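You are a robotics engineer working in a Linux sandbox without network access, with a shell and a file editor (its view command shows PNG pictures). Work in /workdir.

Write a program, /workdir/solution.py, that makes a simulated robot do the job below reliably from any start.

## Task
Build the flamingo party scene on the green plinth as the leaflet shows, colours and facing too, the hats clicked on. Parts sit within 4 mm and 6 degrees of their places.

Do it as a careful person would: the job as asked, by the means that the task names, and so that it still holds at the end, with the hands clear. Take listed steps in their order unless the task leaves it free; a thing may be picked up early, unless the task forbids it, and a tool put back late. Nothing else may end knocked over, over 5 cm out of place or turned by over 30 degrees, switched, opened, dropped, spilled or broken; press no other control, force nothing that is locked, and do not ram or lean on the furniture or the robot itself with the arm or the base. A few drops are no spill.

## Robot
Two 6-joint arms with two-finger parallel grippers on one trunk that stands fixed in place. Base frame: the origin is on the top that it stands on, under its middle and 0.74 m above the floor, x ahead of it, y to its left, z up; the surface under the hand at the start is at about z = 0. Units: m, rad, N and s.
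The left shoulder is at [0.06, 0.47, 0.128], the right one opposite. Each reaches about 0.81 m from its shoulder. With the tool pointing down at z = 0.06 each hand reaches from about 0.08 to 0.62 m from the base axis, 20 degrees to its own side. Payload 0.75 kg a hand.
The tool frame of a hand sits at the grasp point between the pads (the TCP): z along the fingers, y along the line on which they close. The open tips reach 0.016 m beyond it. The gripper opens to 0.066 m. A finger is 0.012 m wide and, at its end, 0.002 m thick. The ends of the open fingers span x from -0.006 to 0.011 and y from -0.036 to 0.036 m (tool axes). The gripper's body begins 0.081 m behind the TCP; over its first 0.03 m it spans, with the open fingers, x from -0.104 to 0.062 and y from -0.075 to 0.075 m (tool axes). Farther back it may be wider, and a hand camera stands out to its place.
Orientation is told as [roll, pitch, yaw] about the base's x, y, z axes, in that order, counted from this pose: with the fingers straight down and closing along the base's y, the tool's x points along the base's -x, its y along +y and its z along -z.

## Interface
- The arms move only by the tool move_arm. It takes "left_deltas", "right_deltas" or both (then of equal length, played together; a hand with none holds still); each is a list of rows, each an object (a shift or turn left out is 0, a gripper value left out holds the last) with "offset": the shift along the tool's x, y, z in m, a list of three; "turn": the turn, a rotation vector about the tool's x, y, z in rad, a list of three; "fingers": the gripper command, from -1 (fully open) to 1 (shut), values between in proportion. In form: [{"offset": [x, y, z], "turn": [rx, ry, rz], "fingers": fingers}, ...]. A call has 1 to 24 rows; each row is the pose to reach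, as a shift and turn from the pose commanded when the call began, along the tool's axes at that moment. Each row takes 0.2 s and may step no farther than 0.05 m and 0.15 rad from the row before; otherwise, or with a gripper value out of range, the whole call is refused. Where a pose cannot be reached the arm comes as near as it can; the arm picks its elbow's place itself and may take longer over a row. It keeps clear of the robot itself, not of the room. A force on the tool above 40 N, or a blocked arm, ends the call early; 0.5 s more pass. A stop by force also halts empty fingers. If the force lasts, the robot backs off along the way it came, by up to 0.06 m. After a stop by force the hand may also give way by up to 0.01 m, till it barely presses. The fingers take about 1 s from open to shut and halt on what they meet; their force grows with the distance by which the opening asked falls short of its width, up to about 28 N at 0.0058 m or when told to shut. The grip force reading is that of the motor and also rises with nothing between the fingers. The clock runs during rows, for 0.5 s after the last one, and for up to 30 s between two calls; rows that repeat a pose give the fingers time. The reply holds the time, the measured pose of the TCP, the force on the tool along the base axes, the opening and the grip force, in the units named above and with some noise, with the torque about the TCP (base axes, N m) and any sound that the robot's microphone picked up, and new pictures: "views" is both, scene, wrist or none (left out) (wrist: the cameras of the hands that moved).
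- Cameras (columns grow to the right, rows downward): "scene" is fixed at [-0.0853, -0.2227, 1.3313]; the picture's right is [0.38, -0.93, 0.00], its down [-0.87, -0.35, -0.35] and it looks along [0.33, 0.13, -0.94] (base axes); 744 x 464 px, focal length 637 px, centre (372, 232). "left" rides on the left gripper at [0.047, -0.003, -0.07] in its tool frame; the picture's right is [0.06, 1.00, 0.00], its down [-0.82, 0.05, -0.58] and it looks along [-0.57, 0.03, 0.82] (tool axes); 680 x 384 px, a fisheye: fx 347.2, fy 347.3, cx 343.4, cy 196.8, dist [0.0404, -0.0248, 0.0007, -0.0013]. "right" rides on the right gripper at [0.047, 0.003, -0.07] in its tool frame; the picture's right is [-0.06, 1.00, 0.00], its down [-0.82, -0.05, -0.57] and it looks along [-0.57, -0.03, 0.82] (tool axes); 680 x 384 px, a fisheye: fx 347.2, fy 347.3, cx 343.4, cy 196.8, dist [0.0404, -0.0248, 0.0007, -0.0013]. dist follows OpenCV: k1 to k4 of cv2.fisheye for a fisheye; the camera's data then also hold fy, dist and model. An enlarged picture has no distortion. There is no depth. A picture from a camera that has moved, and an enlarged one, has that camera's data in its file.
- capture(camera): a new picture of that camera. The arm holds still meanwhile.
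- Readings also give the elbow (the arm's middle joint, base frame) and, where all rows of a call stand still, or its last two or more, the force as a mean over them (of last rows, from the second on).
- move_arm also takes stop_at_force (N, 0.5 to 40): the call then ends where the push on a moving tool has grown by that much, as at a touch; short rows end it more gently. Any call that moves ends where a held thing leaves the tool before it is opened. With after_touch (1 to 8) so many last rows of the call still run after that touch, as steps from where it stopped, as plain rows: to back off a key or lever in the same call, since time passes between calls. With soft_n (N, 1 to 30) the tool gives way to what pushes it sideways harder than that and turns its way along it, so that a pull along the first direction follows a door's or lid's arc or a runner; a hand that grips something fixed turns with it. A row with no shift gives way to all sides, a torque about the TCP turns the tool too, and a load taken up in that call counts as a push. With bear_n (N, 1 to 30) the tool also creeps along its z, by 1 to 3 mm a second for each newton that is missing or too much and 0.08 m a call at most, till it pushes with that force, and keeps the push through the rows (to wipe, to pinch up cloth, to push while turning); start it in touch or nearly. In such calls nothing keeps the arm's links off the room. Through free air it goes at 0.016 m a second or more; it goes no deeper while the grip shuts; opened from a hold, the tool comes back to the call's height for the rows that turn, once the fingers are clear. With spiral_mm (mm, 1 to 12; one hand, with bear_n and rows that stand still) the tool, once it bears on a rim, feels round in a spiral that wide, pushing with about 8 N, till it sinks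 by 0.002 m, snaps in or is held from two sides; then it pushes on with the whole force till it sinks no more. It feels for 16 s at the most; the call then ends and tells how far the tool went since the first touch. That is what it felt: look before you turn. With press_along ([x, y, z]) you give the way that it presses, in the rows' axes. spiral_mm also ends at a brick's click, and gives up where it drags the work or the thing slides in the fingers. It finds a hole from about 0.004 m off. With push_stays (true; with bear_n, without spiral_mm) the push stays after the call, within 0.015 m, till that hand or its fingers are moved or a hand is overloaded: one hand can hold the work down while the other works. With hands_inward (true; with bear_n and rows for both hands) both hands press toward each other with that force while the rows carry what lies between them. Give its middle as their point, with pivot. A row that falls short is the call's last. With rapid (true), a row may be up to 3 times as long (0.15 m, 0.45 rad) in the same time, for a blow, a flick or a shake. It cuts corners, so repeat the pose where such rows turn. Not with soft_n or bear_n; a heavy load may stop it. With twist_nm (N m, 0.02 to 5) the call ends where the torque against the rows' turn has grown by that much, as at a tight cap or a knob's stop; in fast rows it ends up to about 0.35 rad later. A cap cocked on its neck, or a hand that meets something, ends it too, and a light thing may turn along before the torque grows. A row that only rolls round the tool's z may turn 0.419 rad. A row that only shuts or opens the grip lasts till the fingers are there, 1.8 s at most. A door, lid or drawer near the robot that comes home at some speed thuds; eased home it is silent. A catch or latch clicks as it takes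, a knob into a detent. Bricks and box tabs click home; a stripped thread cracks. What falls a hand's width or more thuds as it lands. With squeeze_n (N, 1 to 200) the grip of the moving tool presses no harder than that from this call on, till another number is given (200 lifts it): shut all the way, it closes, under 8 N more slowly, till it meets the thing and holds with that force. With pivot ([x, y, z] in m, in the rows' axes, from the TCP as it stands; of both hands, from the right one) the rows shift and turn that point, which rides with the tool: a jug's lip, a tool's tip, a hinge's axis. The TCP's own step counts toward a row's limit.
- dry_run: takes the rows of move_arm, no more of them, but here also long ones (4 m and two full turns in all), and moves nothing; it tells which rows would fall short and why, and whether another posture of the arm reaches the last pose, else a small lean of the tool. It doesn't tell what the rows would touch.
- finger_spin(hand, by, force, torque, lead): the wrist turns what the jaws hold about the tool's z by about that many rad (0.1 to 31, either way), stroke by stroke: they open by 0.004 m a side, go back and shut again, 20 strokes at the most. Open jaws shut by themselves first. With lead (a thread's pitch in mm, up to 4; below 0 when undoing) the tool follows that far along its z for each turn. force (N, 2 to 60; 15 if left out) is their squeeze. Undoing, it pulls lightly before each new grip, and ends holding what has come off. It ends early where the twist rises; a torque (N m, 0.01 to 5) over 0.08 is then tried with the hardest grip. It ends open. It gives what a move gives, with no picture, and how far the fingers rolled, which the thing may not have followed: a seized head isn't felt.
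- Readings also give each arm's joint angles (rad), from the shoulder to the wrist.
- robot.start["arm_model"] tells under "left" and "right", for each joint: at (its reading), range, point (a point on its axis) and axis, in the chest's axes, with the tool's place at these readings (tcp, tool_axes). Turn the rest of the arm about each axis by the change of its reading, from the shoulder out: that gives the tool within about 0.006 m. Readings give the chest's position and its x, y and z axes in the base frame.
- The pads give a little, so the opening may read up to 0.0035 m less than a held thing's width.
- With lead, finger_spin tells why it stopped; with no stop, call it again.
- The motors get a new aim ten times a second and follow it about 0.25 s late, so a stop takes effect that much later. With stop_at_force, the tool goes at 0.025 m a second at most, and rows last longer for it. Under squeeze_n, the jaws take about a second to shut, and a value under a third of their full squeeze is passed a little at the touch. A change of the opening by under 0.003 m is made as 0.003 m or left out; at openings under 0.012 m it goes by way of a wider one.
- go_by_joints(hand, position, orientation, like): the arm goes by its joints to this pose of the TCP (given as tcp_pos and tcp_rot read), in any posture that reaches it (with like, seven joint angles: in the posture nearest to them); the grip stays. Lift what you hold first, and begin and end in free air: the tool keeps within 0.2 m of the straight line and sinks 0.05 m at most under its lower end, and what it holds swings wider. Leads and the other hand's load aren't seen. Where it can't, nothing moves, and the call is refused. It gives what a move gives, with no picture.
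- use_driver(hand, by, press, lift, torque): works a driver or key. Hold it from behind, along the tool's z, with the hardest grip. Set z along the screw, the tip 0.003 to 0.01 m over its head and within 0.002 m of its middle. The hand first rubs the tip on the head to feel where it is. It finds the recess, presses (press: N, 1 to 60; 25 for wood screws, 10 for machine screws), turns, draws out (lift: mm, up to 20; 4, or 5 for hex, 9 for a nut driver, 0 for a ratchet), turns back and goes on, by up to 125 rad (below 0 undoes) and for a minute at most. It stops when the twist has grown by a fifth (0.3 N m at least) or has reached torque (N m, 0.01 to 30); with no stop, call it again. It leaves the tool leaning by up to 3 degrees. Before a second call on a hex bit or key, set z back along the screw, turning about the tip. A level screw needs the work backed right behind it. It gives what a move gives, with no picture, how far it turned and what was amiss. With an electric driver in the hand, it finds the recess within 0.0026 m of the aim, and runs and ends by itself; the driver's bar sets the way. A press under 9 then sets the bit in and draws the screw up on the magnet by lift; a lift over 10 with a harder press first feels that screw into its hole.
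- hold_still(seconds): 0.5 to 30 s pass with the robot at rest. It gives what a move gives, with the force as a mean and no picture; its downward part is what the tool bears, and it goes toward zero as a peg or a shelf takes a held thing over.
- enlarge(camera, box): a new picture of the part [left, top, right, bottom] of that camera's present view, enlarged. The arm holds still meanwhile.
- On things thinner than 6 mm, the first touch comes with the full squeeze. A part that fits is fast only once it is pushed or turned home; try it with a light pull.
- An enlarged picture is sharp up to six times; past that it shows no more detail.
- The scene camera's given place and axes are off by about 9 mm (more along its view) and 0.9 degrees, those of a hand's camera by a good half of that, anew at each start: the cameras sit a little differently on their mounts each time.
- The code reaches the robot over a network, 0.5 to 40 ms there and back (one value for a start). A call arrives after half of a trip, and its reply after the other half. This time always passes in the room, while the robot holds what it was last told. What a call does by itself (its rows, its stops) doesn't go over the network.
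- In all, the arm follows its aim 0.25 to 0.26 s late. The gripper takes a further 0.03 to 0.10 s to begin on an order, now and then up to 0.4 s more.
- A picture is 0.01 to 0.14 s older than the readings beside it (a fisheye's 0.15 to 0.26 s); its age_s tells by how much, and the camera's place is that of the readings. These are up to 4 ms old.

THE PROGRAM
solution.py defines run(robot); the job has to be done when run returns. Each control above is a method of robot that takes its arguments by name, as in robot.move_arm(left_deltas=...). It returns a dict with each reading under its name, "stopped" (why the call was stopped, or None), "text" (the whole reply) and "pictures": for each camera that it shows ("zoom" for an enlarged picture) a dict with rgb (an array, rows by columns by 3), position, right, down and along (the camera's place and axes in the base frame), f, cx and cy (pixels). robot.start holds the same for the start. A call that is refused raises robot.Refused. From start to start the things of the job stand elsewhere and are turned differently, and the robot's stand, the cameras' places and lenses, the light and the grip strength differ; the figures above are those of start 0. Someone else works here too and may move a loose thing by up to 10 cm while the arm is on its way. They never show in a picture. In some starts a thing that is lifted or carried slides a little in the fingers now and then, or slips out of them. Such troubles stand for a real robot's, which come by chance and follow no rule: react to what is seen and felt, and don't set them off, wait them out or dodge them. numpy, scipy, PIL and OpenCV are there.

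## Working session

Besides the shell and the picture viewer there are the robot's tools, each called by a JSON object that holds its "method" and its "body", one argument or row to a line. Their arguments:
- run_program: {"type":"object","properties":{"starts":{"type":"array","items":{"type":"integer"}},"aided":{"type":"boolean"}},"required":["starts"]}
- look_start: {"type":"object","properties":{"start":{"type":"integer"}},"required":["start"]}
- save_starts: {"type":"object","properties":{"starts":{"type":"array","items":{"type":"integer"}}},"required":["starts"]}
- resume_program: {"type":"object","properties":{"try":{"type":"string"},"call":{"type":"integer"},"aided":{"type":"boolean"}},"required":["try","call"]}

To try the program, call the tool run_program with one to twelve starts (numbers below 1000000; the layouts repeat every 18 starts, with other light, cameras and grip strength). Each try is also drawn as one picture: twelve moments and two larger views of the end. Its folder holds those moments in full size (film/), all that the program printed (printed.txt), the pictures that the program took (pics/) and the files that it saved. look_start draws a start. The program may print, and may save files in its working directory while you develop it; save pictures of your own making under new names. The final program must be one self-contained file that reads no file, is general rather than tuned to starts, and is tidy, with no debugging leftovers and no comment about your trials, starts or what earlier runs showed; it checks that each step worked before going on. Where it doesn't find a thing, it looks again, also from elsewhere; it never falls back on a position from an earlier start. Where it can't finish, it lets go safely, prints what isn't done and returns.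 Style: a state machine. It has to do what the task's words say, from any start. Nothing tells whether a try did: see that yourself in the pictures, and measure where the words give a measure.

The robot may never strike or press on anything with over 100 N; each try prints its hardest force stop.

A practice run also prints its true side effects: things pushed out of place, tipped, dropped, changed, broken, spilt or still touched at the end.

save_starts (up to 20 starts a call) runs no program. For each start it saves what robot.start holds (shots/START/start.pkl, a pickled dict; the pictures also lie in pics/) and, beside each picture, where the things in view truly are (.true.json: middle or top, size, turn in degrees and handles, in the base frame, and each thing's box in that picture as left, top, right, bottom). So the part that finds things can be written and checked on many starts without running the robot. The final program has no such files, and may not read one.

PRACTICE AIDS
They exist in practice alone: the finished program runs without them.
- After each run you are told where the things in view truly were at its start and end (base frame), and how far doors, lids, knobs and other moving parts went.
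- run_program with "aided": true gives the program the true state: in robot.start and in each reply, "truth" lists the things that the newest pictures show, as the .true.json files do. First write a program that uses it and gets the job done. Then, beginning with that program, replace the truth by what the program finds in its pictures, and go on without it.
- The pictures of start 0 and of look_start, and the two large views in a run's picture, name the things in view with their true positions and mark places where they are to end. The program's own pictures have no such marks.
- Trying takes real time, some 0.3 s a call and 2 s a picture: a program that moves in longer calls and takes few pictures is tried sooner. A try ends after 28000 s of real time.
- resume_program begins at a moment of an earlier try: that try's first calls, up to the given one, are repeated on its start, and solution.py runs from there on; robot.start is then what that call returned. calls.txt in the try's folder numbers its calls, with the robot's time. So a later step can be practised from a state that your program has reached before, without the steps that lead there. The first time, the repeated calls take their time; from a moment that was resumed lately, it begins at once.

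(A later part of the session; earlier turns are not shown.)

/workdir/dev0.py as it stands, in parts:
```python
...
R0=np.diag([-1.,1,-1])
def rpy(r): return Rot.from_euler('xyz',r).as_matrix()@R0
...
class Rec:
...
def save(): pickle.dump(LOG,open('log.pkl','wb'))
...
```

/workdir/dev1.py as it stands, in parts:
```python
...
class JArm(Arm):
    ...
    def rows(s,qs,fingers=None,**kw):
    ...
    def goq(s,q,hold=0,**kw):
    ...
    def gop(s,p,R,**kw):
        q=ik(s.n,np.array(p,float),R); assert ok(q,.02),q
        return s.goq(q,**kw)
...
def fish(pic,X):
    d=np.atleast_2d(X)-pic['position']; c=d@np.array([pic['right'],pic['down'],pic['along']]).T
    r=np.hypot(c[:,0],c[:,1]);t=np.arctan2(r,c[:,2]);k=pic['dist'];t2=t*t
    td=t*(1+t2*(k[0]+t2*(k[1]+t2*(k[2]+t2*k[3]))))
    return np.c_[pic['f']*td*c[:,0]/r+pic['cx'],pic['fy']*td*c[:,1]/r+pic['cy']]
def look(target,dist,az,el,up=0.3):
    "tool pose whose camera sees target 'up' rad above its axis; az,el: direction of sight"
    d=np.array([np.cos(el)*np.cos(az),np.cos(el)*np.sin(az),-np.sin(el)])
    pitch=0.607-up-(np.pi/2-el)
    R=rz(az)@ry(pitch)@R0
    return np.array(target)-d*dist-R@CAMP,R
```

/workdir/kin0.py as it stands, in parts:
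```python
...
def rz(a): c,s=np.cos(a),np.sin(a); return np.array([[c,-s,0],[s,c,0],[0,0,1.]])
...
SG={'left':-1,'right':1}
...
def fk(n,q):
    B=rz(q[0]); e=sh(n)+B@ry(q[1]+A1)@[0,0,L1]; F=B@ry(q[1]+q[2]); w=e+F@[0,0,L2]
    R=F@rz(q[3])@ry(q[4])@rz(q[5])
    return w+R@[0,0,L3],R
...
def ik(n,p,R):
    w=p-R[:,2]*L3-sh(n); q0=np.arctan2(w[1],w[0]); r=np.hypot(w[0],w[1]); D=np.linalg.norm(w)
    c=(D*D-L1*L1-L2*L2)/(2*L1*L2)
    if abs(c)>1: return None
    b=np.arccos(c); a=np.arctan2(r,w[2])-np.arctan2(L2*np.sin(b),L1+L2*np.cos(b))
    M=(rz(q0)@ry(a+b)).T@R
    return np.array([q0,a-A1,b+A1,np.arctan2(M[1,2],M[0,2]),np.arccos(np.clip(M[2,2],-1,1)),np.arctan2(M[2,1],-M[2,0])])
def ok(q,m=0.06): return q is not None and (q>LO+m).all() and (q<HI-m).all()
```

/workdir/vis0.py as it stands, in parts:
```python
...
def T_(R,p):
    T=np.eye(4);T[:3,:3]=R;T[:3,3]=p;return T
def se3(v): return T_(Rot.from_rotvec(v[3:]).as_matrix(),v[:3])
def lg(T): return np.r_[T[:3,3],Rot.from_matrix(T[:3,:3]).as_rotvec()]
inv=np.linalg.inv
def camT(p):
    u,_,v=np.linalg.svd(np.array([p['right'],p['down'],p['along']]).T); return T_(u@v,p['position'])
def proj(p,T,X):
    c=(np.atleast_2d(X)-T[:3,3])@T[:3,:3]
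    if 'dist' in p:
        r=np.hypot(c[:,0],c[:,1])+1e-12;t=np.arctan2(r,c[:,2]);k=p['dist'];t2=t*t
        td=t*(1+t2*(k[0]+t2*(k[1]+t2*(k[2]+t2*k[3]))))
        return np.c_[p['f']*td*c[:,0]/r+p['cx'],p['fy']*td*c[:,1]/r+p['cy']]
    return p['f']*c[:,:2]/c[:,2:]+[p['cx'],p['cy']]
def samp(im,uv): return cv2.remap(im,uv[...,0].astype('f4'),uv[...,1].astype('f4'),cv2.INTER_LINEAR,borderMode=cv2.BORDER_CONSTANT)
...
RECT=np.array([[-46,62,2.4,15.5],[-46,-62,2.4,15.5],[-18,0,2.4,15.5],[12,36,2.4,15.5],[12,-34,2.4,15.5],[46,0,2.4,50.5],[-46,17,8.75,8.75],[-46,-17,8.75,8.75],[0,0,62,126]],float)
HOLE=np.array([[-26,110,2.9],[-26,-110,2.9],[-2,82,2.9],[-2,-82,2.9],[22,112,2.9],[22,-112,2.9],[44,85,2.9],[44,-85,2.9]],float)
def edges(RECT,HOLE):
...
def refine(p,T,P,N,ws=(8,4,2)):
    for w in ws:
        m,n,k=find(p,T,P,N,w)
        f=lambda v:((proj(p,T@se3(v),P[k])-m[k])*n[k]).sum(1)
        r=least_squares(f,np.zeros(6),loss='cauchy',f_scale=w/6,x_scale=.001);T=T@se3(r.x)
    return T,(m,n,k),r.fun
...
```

```bash
cd /workdir
python3 - <<'E'
import pickle,numpy as np
from vis0 import *
from dev0 import rpy
np.set_printoptions(precision=2,suppress=True,linewidth=170)
L=pickle.load(open('runs/010_start0/log.pkl','rb'))
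v=np.array([np.r_[e[2]['left_tcp_pos'],e[2]['left_tcp_rot'],e[2]['left_joint angles'],e[2]['left_grip_width']] for e in L[40:]])
print(1000*np.diff(v,axis=0).std(0)/1.414)
L=pickle.load(open('runs/007_start0/log.pkl','rb'));print([e[2].keys() for e in L if e[0]=='enlarge'][0])
for i in range(0,18,2):
    s=pickle.load(open(f'shots/{i}/start.pkl','rb'))
    for n in ('left','right'):
        p=s['pictures'][n];m=s['arm_model'][n]
        Tm=T_(np.array(s['chest axes']).T@np.array(m['tool_axes']).T,np.array(m['tcp'])+[0,0,.128])
        if n=='right':print(i,n,1000*lg(inv(T_(rpy(s[n+'_tcp_rot']),s[n+'_tcp_pos']))@camT(p)),p['f'],p['cx'],p['cy'],1000*p['dist'],p['rgb'].shape)
E
```

```text
[0.03 0.01 0.05 0.21 0.1  0.   0.   0.21 0.   0.   0.   0.   0.   0.  ]
dict_keys(['stopped', 'text', '1.88 times; it has an f, cx and cy of its own', 'pictures', 'wall'])
0 right [  46.89    1.5   -70.69 -467.56 -496.32 1574.54] 347.2 343.4 196.8 [ 40.4 -24.8   0.7  -1.3] (384, 680, 3)
2 right [  47.99    3.82  -70.51 -467.43 -498.66 1574.25] 347.2 343.4 196.8 [ 40.4 -24.8   0.7  -1.3] (384, 680, 3)
4 right [  46.99    3.95  -70.91 -467.54 -497.29 1575.43] 347.2 343.4 196.8 [ 40.4 -24.8   0.7  -1.3] (384, 680, 3)
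6 right [  46.94    1.51  -70.61 -470.31 -497.97 1573.36] 347.2 343.4 196.8 [ 40.4 -24.8   0.7  -1.3] (384, 680, 3)
8 right [  47.93    3.69  -70.31 -469.37 -498.77 1575.99] 347.2 343.4 196.8 [ 40.4 -24.8   0.7  -1.3] (384, 680, 3)
10 right [  47.49    1.54  -70.88 -469.42 -498.34 1576.01] 347.2 343.4 196.8 [ 40.4 -24.8   0.7  -1.3] (384, 680, 3)
12 right [  46.19    2.97  -70.41 -468.85 -497.67 1574.22] 347.2 343.4 196.8 [ 40.4 -24.8   0.7  -1.3] (384, 680, 3)
14 right [  46.75    2.    -70.39 -467.98 -496.88 1574.81] 347.2 343.4 196.8 [ 40.4 -24.8   0.7  -1.3] (384, 680, 3)
16 right [  46.35    3.48  -70.81 -468.94 -497.53 1573.22] 347.2 343.4 196.8 [ 40.4 -24.8   0.7  -1.3] (384, 680, 3)
```

```bash
cd /workdir; cat > /tmp/arm3.py <<'E'
import sys;sys.path.insert(0,'/workdir')
from vis0 import *
from kin0 import *
from dev0 import rpy
np.set_printoptions(precision=2,suppress=True,linewidth=170)
L=pickle.load(open('runs/007_start0/log.pkl','rb'));Ts=pickle.load(open('/tmp/Ts.pkl','rb'));D,_=pickle.load(open('/tmp/D.pkl','rb'))
s=L[0][2];M={n:inv(T_(rpy(s[n+'_tcp_rot']),s[n+'_tcp_pos']))@camT(s['pictures'][n]) for n in SG}
R=RECT.copy();R[:5,3]=15.6;R[5,3]=50.6;H=HOLE.copy();H[:,2]=2.95
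P,N=edges(R,H);O=[]
for e,T,d in zip([e for e in L if e[0]=='enlarge'],Ts,D):
    n=e[1]['camera'];p=e[2]['pictures']['zoom'];Tr=camT(p)@inv(M[n]);q=ik(n,Tr[:3,3],Tr[:3,:3])
    T,(m,nn,k),r=refine(p,T,P,N,(2,2));O.append((n,q,p,P[k],m[k],nn[k],np.sign(d[4]),T))
def fit(intr,back,free=0):
    def f(x,pose=False):
        W=T_(rz(x[2]/1000),[.315+x[0]/1000,-.045+x[1]/1000,.022+free*x[3]/1000]);r=[]
        for n,q,p,X,m,nn,sg,T in O:
            y=x[8:28] if n=='left' else x[28:]
            pp,Rr=fk(n,q+(y[:6]+back*y[12:18]*sg)/1000);Tc=inv(W)@T_(Rr,pp)@M[n]@se3(y[6:12]/1000)
            p2=dict(f=p['f']*(1+intr*y[18]/1000),cx=p['cx']+intr*x[4],cy=p['cy']+intr*x[5])
            e=((proj(p2,Tc,X)-m)*nn).sum(1)-x[6]
            r.append(e.std() if pose else e)
        return np.array(r) if pose else np.r_[np.concatenate(r),x*.01]
    r=least_squares(f,np.zeros(48),loss='soft_l1',f_scale=.5);x=r.x
    print(intr,back,'rms px',r.fun.std(),x[:7]);print(f(x,True))
    for y in (x[8:28],x[28:]): print(y[:12],y[12:18]*back,y[18])
fit(0,0);fit(1,0,1);fit(1,1,1)
E
python3 /tmp/arm3.py
```

```text
0 0 rms px 0.6151940995180476 [-4.5  -0.96  3.11 -0.   -0.    0.    0.15]
[0.44 0.51 0.44 0.37 0.39 0.39 0.33 0.36 0.39 0.52 0.7  0.69 0.67 0.55 1.16 0.87 0.39 0.88 0.38 0.47 0.6  0.89 0.49 0.51 0.66 0.58 0.86 0.69]
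[ 20.63  -3.46  -1.56 -39.32  28.44   8.8   -6.99  -3.05   5.18  -3.45  -7.43   6.32] [-0.  0. -0. -0. -0. -0.] 2.3696170121286053e-16
[  6.97  12.02   3.17 -10.48 -12.21  -9.87  -4.21   3.03  -6.54 -11.16  14.48  -2.82] [0. 0. 0. 0. 0. 0.] 0.0
1 0 rms px 0.5157762107224787 [-4.93 -0.99  7.18  4.62  0.19 -0.82  0.15]
[0.31 0.38 0.36 0.37 0.32 0.45 0.27 0.37 0.28 0.3  0.5  0.61 0.66 0.46 1.12 0.58 0.37 0.61 0.34 0.5  0.61 0.84 0.5  0.43 0.43 0.37 0.56 0.53]
[ 20.03  -8.79  -3.6  -39.67  32.42   7.04  -7.35  -2.76   4.54  -3.68  -5.35   4.86] [ 0. -0.  0. -0.  0.  0.] -0.4093560743729234
[  8.86   2.31   3.72 -11.52  -9.49 -11.67  -3.84   2.77  -6.2  -10.84  13.53  -5.  ] [0. 0. 0. 0. 0. 0.] -0.6592070861944616
1 1 rms px 0.45153615419092713 [-5.62 -0.37  7.5   4.59  0.55 -0.74  0.15]
[0.4  0.38 0.3  0.37 0.32 0.44 0.35 0.35 0.3  0.3  0.54 0.55 0.45 0.48 0.67 0.79 0.5  0.49 0.34 0.35 0.52 0.53 0.57 0.35 0.34 0.32 0.41 0.37]
[ 19.81 -11.33   0.56 -40.04  32.16   6.24  -6.9   -3.08   4.66  -4.61  -6.42   3.91] [ 0.1  -0.32 -0.77 -0.1  -0.09 -0.6 ] -0.9194752911913798
[ 10.71   0.96   4.   -11.59  -9.58 -11.42  -3.24   2.46  -5.84 -10.85  12.01  -4.98] [ 0.1   0.15  0.12 -0.2  -0.08  0.33] 0.10734283603820939
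```

```bash
cd /workdir; ls
cat > solution.py <<'E'
import sys; sys.path.insert(0,'/workdir')
from dev1 import *
def run(robot):
    try: main(robot)
    finally: save()
def main(robot):
    robot=Rec(robot)
    A={n:JArm(robot,n) for n in SG};L,R=A['left'],A['right']
    def zoom(a,X,half):
        n=a.n;pic=dict(robot.start['pictures'][n]);T=a.mR@rpy(robot.start[n+'_tcp_rot']).T
        for kx in ('right','down','along'):pic[kx]=T@pic[kx]
        pic['position']=a.mp+T@(pic['position']-robot.start[n+'_tcp_pos'])
        uv=fish(pic,np.array(X))[0]; uv=np.clip(uv,half,np.array([680,384])-half)
        robot.enlarge(camera=n,box=[int(v) for v in np.r_[uv-half,uv+half]])
    def view(a,X,d,az,el,half,up=.33):
        p,Rr=look(X,d,az,el,up);q=ik(a.n,p,Rr)
        if not ok(q,.02) or abs(q[4])<.15: print('skip',X,az,el,q);return
        a.goq(q,hold=3);zoom(a,X,half)
    R.gop([0.25,-0.33,0.3],R0)
    robot.tag='plinth'
    view(L,[.31,-.04,.02],.3,-.6,1.0,130); view(L,[.27,.0,.02],.2,-.3,.8,100)
    robot.tag='parts'
    view(L,[.427,.19,.07],.25,0,.75,90);view(L,[.35,.19,.03],.22,0,.8,90);view(L,[.286,.107,.012],.18,-.3,1.3,57)
    L.gop([0.25,0.33,0.3],R0)
    view(R,[.315,-.21,.013],.18,.6,1.3,80);view(R,[.234,-.215,.02],.16,.6,.9,57);view(R,[.467,-.224,.065],.26,.3,.8,85)
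    R.gop([0.2,-0.25,0.3],R0)
    robot.tag='gripper'
    X=[.27,.1,.27]
    L.gop([.27,.1,.2],R0,hold=2)
    view(R,X,.4,1.5,.45,120,.25)
    L.gop([.27,.1,.2],rz(-1.57)@R0,hold=2);zoom(R,X,120)
    L.rows([L.q]*3,fingers=.85);zoom(R,X,120);zoom(R,[.27,.1,.22],60)
    L.gop([.27,.1,.2],R0,hold=2);zoom(R,[.27,.1,.22],60)
    robot.tag='tips'
    for f in (.85,0,-1):
        L.rows([L.q]*3,fingers=f);robot.enlarge(camera='left',box=[200,0,490,290])
E
```

```text
__pycache__
base0.py
dev0.py
dev1.py
kin0.py
pics
runs
shots
solution.py
start0
vis0.py
viz
```

{"method": "run_program", "body": {
  "starts": [0]
}}

```text
start 0: the program ran to its end; ended at 41 s after 35 calls; force stops 0; side effects: none; picture: runs/011_start0/film.png
truly, at the start (base frame, m): flamingo figure middle [0.427, 0.23, 0.067], turned -90.0 degrees; flamingo figure middle [0.427, 0.15, 0.061], turned -90.0 degrees; balloon bunch middle [0.377, 0.23, 0.03], turned -90.0 degrees; balloon bunch middle [0.377, 0.15, 0.03], turned -90.0 degrees; balloon bunch middle [0.327, 0.19, 0.03], turned -90.0 degrees; backdrop middle [0.477, 0.19, 0.091], turned -90.0 degrees; tall balloon middle [0.427, -0.346, 0.065], turned -90.0 degrees; tall balloon middle [0.467, -0.224, 0.065], turned -90.0 degrees; short balloon middle [0.394, -0.36, 0.026], turned -59.0 degrees; short balloon middle [0.484, -0.373, 0.011], turned 122.0 degrees; tall balloon middle [0.466, -0.304, 0.065], turned -90.0 degrees; tall balloon middle [0.428, -0.264, 0.065], turned -90.0 degrees; short balloon middle [0.315, -0.21, 0.013], turned 158.0 degrees; short balloon middle [0.433, -0.148, 0.013], turned -61.0 degrees; toy present middle [0.239, -0.387, 0.014], turned 92.0 degrees; toy present middle [0.234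, -0.215, 0.02], turned 71.0 degrees
truly, at the end (base frame, m): flamingo figure middle [0.427, 0.23, 0.067], turned -90.0 degrees; flamingo figure middle [0.427, 0.15, 0.061], turned -90.0 degrees; balloon bunch middle [0.377, 0.23, 0.03], turned -90.0 degrees; balloon bunch middle [0.377, 0.15, 0.03], turned -90.0 degrees; balloon bunch middle [0.327, 0.19, 0.03], turned -90.0 degrees; backdrop middle [0.477, 0.19, 0.091], turned -90.0 degrees; tall balloon middle [0.427, -0.346, 0.065], turned -90.0 degrees; tall balloon middle [0.467, -0.224, 0.065], turned -90.0 degrees; short balloon middle [0.394, -0.36, 0.026], turned -59.0 degrees; short balloon middle [0.484, -0.373, 0.011], turned 122.0 degrees; tall balloon middle [0.466, -0.304, 0.065], turned -90.0 degrees; tall balloon middle [0.428, -0.264, 0.065], turned -90.0 degrees; short balloon middle [0.315, -0.21, 0.013], turned 158.0 degrees; short balloon middle [0.433, -0.148, 0.013], turned -61.0 degrees; toy present middle [0.239, -0.387, 0.014], turned 92.0 degrees; toy present middle [0.234, -0.215, 0.02], turned 71.0 degrees
```

```bash
cd /workdir; d=$(ls -d runs/* | tail -1); echo $d; cat $d/printed.txt; python3 - <<E
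import cv2,numpy as np,glob,pickle
L=pickle.load(open('$d/log.pkl','rb'))
Z=[(e[3],e[2]['pictures']['zoom']['rgb'][::-1,::-1,::-1]) for e in L if e[0]=='enlarge']
print([z[0] for z in Z])
ims=[cv2.resize(z[1],(500,500),interpolation=cv2.INTER_AREA) for z in Z if z[0]=='parts'];ims+=[0*ims[0]]*6
cv2.imwrite('viz/a.png',np.vstack([np.hstack(ims[i:i+3]) for i in (0,3)]))
ims=[cv2.resize(z[1],(500,500),interpolation=cv2.INTER_AREA) for z in Z if z[0] in('gripper','tips')];ims+=[0*ims[0]]*6
cv2.imwrite('viz/b.png',(255*(np.vstack([np.hstack(ims[i:i+3]) for i in (0,3)])/255)**.6).astype('u1'))
E
```

```text
runs/011_start0
['plinth', 'plinth', 'parts', 'parts', 'parts', 'parts', 'parts', 'parts', 'gripper', 'gripper', 'gripper', 'gripper', 'gripper', 'tips', 'tips', 'tips']
```

View /workdir/viz/a.png

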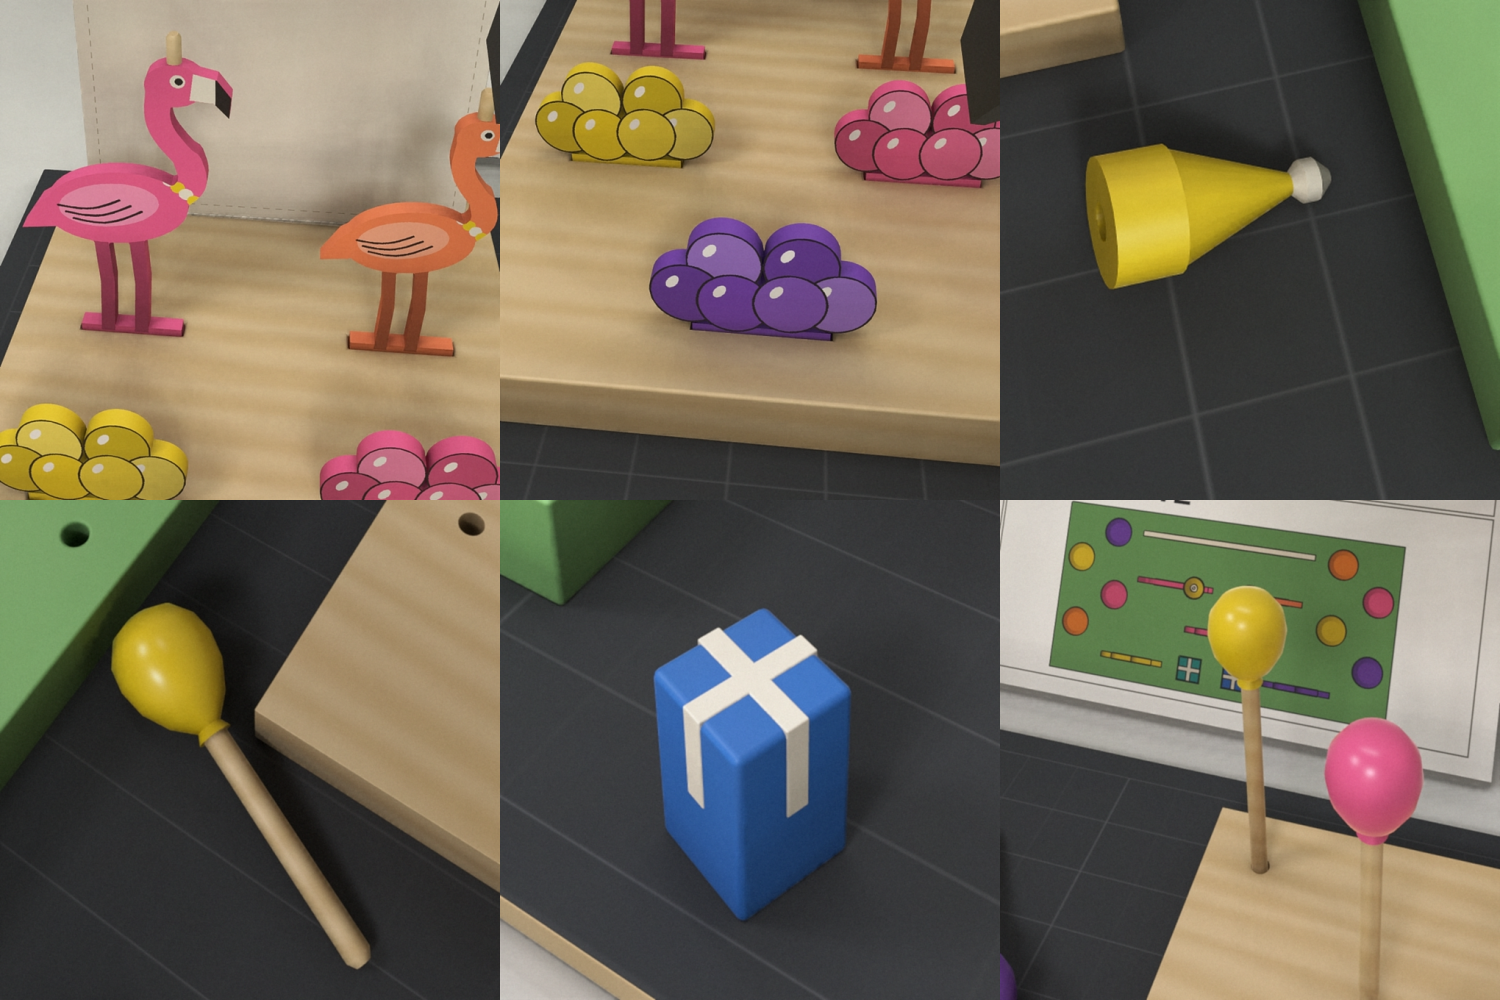

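View /workdir/viz/b.png

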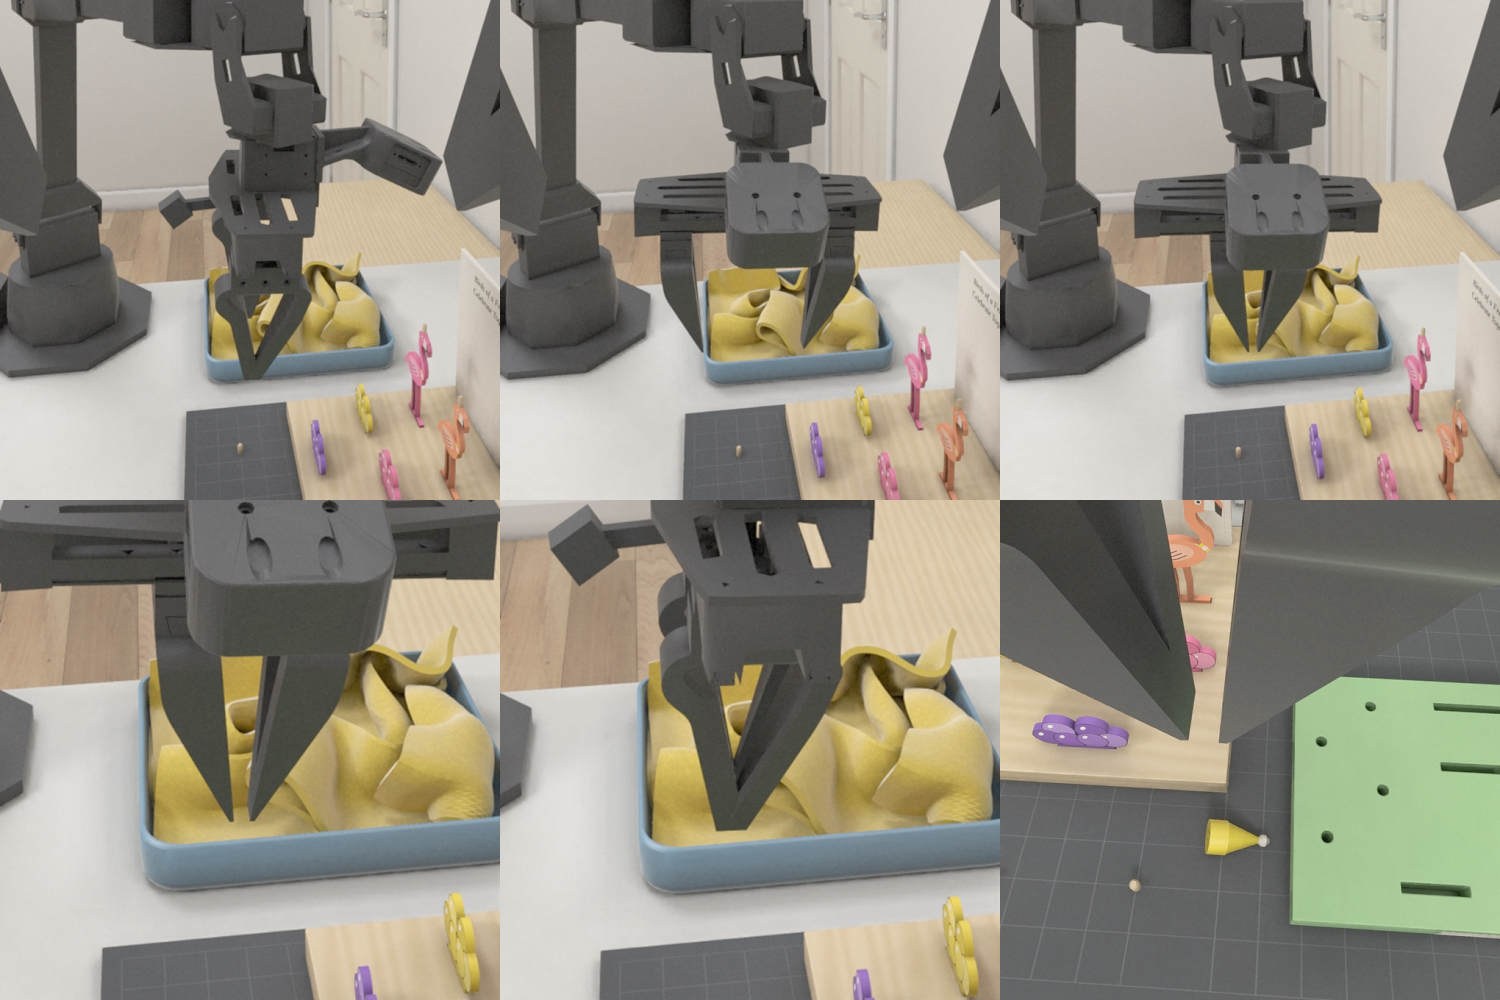

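```bash
cd /workdir
cat > cal0.py <<'E'
from vis0 import *
from kin0 import *
from dev0 import rpy
Y={'left':np.array([20.03,-8.79,-3.6,-39.67,32.42,7.04,-7.35,-2.76,4.54,-3.68,-5.35,4.86])/1000,'right':np.array([8.86,2.31,3.72,-11.52,-9.49,-11.67,-3.84,2.77,-6.2,-10.84,13.53,-5.])/1000}
s=pickle.load(open('/workdir/shots/0/start.pkl','rb'));M={n:inv(T_(rpy(s[n+'_tcp_rot']),s[n+'_tcp_pos']))@camT(s['pictures'][n]) for n in SG}
WP=T_(rz(.00718),[.315-.00493,-.045-.00099,.0266])
def tool(n,Tr):
    p,R=fk(n,ik(n,Tr[:3,3],Tr[:3,:3])+Y[n][:6]);return T_(R,p)
def cam(n,p): return tool(n,camT(p)@inv(M[n]))@M[n]@se3(Y[n][6:])
def rect(p,T,O,U,V,ur,vr,s,grid=10,gam=1):
    "mm ranges; picture right=U, up=V"
    v,u=np.meshgrid(np.arange(vr[1],vr[0],-s),np.arange(ur[0],ur[1],s),indexing='ij')
    X=np.array(O)+(u[...,None]*np.array(U)+v[...,None]*np.array(V))/1000
    im=samp(np.ascontiguousarray(p['rgb'][:,:,::-1]),proj(p,T,X.reshape(-1,3)).reshape(*u.shape,2))
    im=(255*(im/255)**gam).astype('u1');ov=im.copy()
    for a in range(int(np.ceil(ur[0]/grid))*grid,int(ur[1])+1,grid):
        x=int(round((a-ur[0])/s));cv2.line(ov,(x,0),(x,9999),(255,255,0),1)
        if a%(2*grid)==0:cv2.putText(im,str(a),(x+1,12),0,.4,(0,0,255));cv2.putText(ov,str(a),(x+1,12),0,.4,(0,0,255))
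    for a in range(int(np.ceil(vr[0]/grid))*grid,int(vr[1])+1,grid):
        y=int(round((vr[1]-a)/s));cv2.line(ov,(0,y),(9999,y),(255,255,0),1)
        if a%(2*grid)==0:cv2.putText(im,str(a),(1,y-1),0,.4,(0,0,255));cv2.putText(ov,str(a),(1,y-1),0,.4,(0,0,255))
    return cv2.addWeighted(im,.7,ov,.3,0)
E
cat > /tmp/g.py <<'E'
import sys;sys.path.insert(0,'/workdir')
from cal0 import *
L=pickle.load(open('runs/011_start0/log.pkl','rb'));G=[]
for i,e in enumerate(L):
    if e[0]=='move_arm':o=e[2]
    if e[0]=='enlarge' and e[3]=='gripper':
        p=e[2]['pictures']['zoom'];Tt=tool('left',T_(rpy(o['left_tcp_rot']),o['left_tcp_pos']));G.append((p,inv(Tt)@cam('right',p)));print(G[-1][1][:3,3],o['left_grip_width'])
a=rect(*G[0],[0,0,0],[1,0,0],[0,0,-1],(-130,80),(-30,240),.35,gam=.6)
b=rect(*G[2],[0,0,0],[0,1,0],[0,0,-1],(-100,100),(-30,240),.35,gam=.6)
c=rect(*G[4],[0,0,0],[1,0,0],[0,0,-1],(-50,60),(-30,105),.175,gam=.6)
cv2.imwrite('viz/a.png',np.hstack([a,b,c]))
E
python3 /tmp/g.py
```

```text
[ 0.03332074 -0.37466039 -0.23382959] 0.0659
[-0.37420557 -0.03453987 -0.23355123] 0.0659
[-0.37391242 -0.03475616 -0.23394107] 0.0055
[-0.37391265 -0.03475615 -0.23394077] 0.0055
[ 0.03324327 -0.37385784 -0.23467635] 0.0055
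```

View /workdir/viz/a.png

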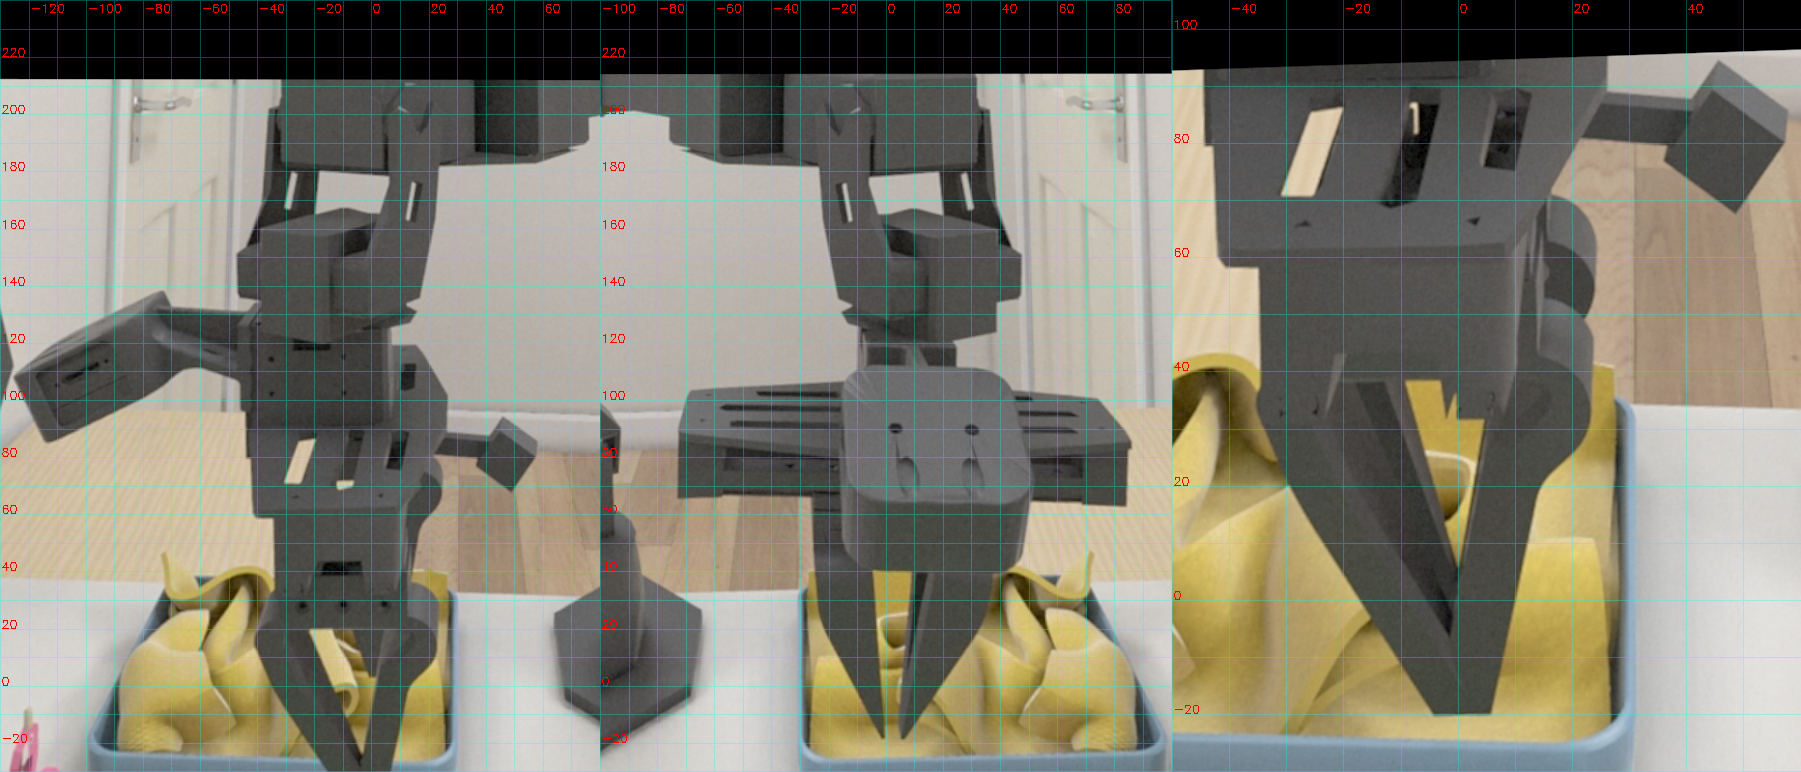

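```bash
cd /workdir
cat > /tmp/g.py <<'E'
import sys;sys.path.insert(0,'/workdir')
from cal0 import *
L=pickle.load(open('runs/011_start0/log.pkl','rb'))
Z=[(e[2]['pictures']['zoom'],cam(e[1]['camera'],e[2]['pictures']['zoom'])) for e in L if e[0]=='enlarge']
a=rect(*Z[2],[.425,.23,.008],[0,-1,0],[0,0,1],(-45,110),(0,130),.15,grid=5)
b=rect(*Z[3],[.325,.19,.008],[0,-1,0],[0,0,1],(-30,30),(0,60),.15,grid=5)
P,N=edges(RECT,HOLE);T,_,r=refine(Z[1][0],inv(WP)@Z[1][1],P,N,(14,8,4,2));print(r.std(),1000*lg(inv(T)@inv(WP)@Z[1][1]))
c=rect(Z[1][0],T,[-.062,0,0],[0,-1,0],[0,0,1],(-70,-10),(-40,30),.15,grid=5)
cv2.imwrite('viz/a.png',np.hstack([a,np.vstack([b,c])[:a.shape[0]]]))
E
python3 /tmp/g.py
```

```text
0.42510842069398974 [-0.30737506 -2.14297687 -0.21292662 -8.28534256  1.33218238  2.94713006]
```

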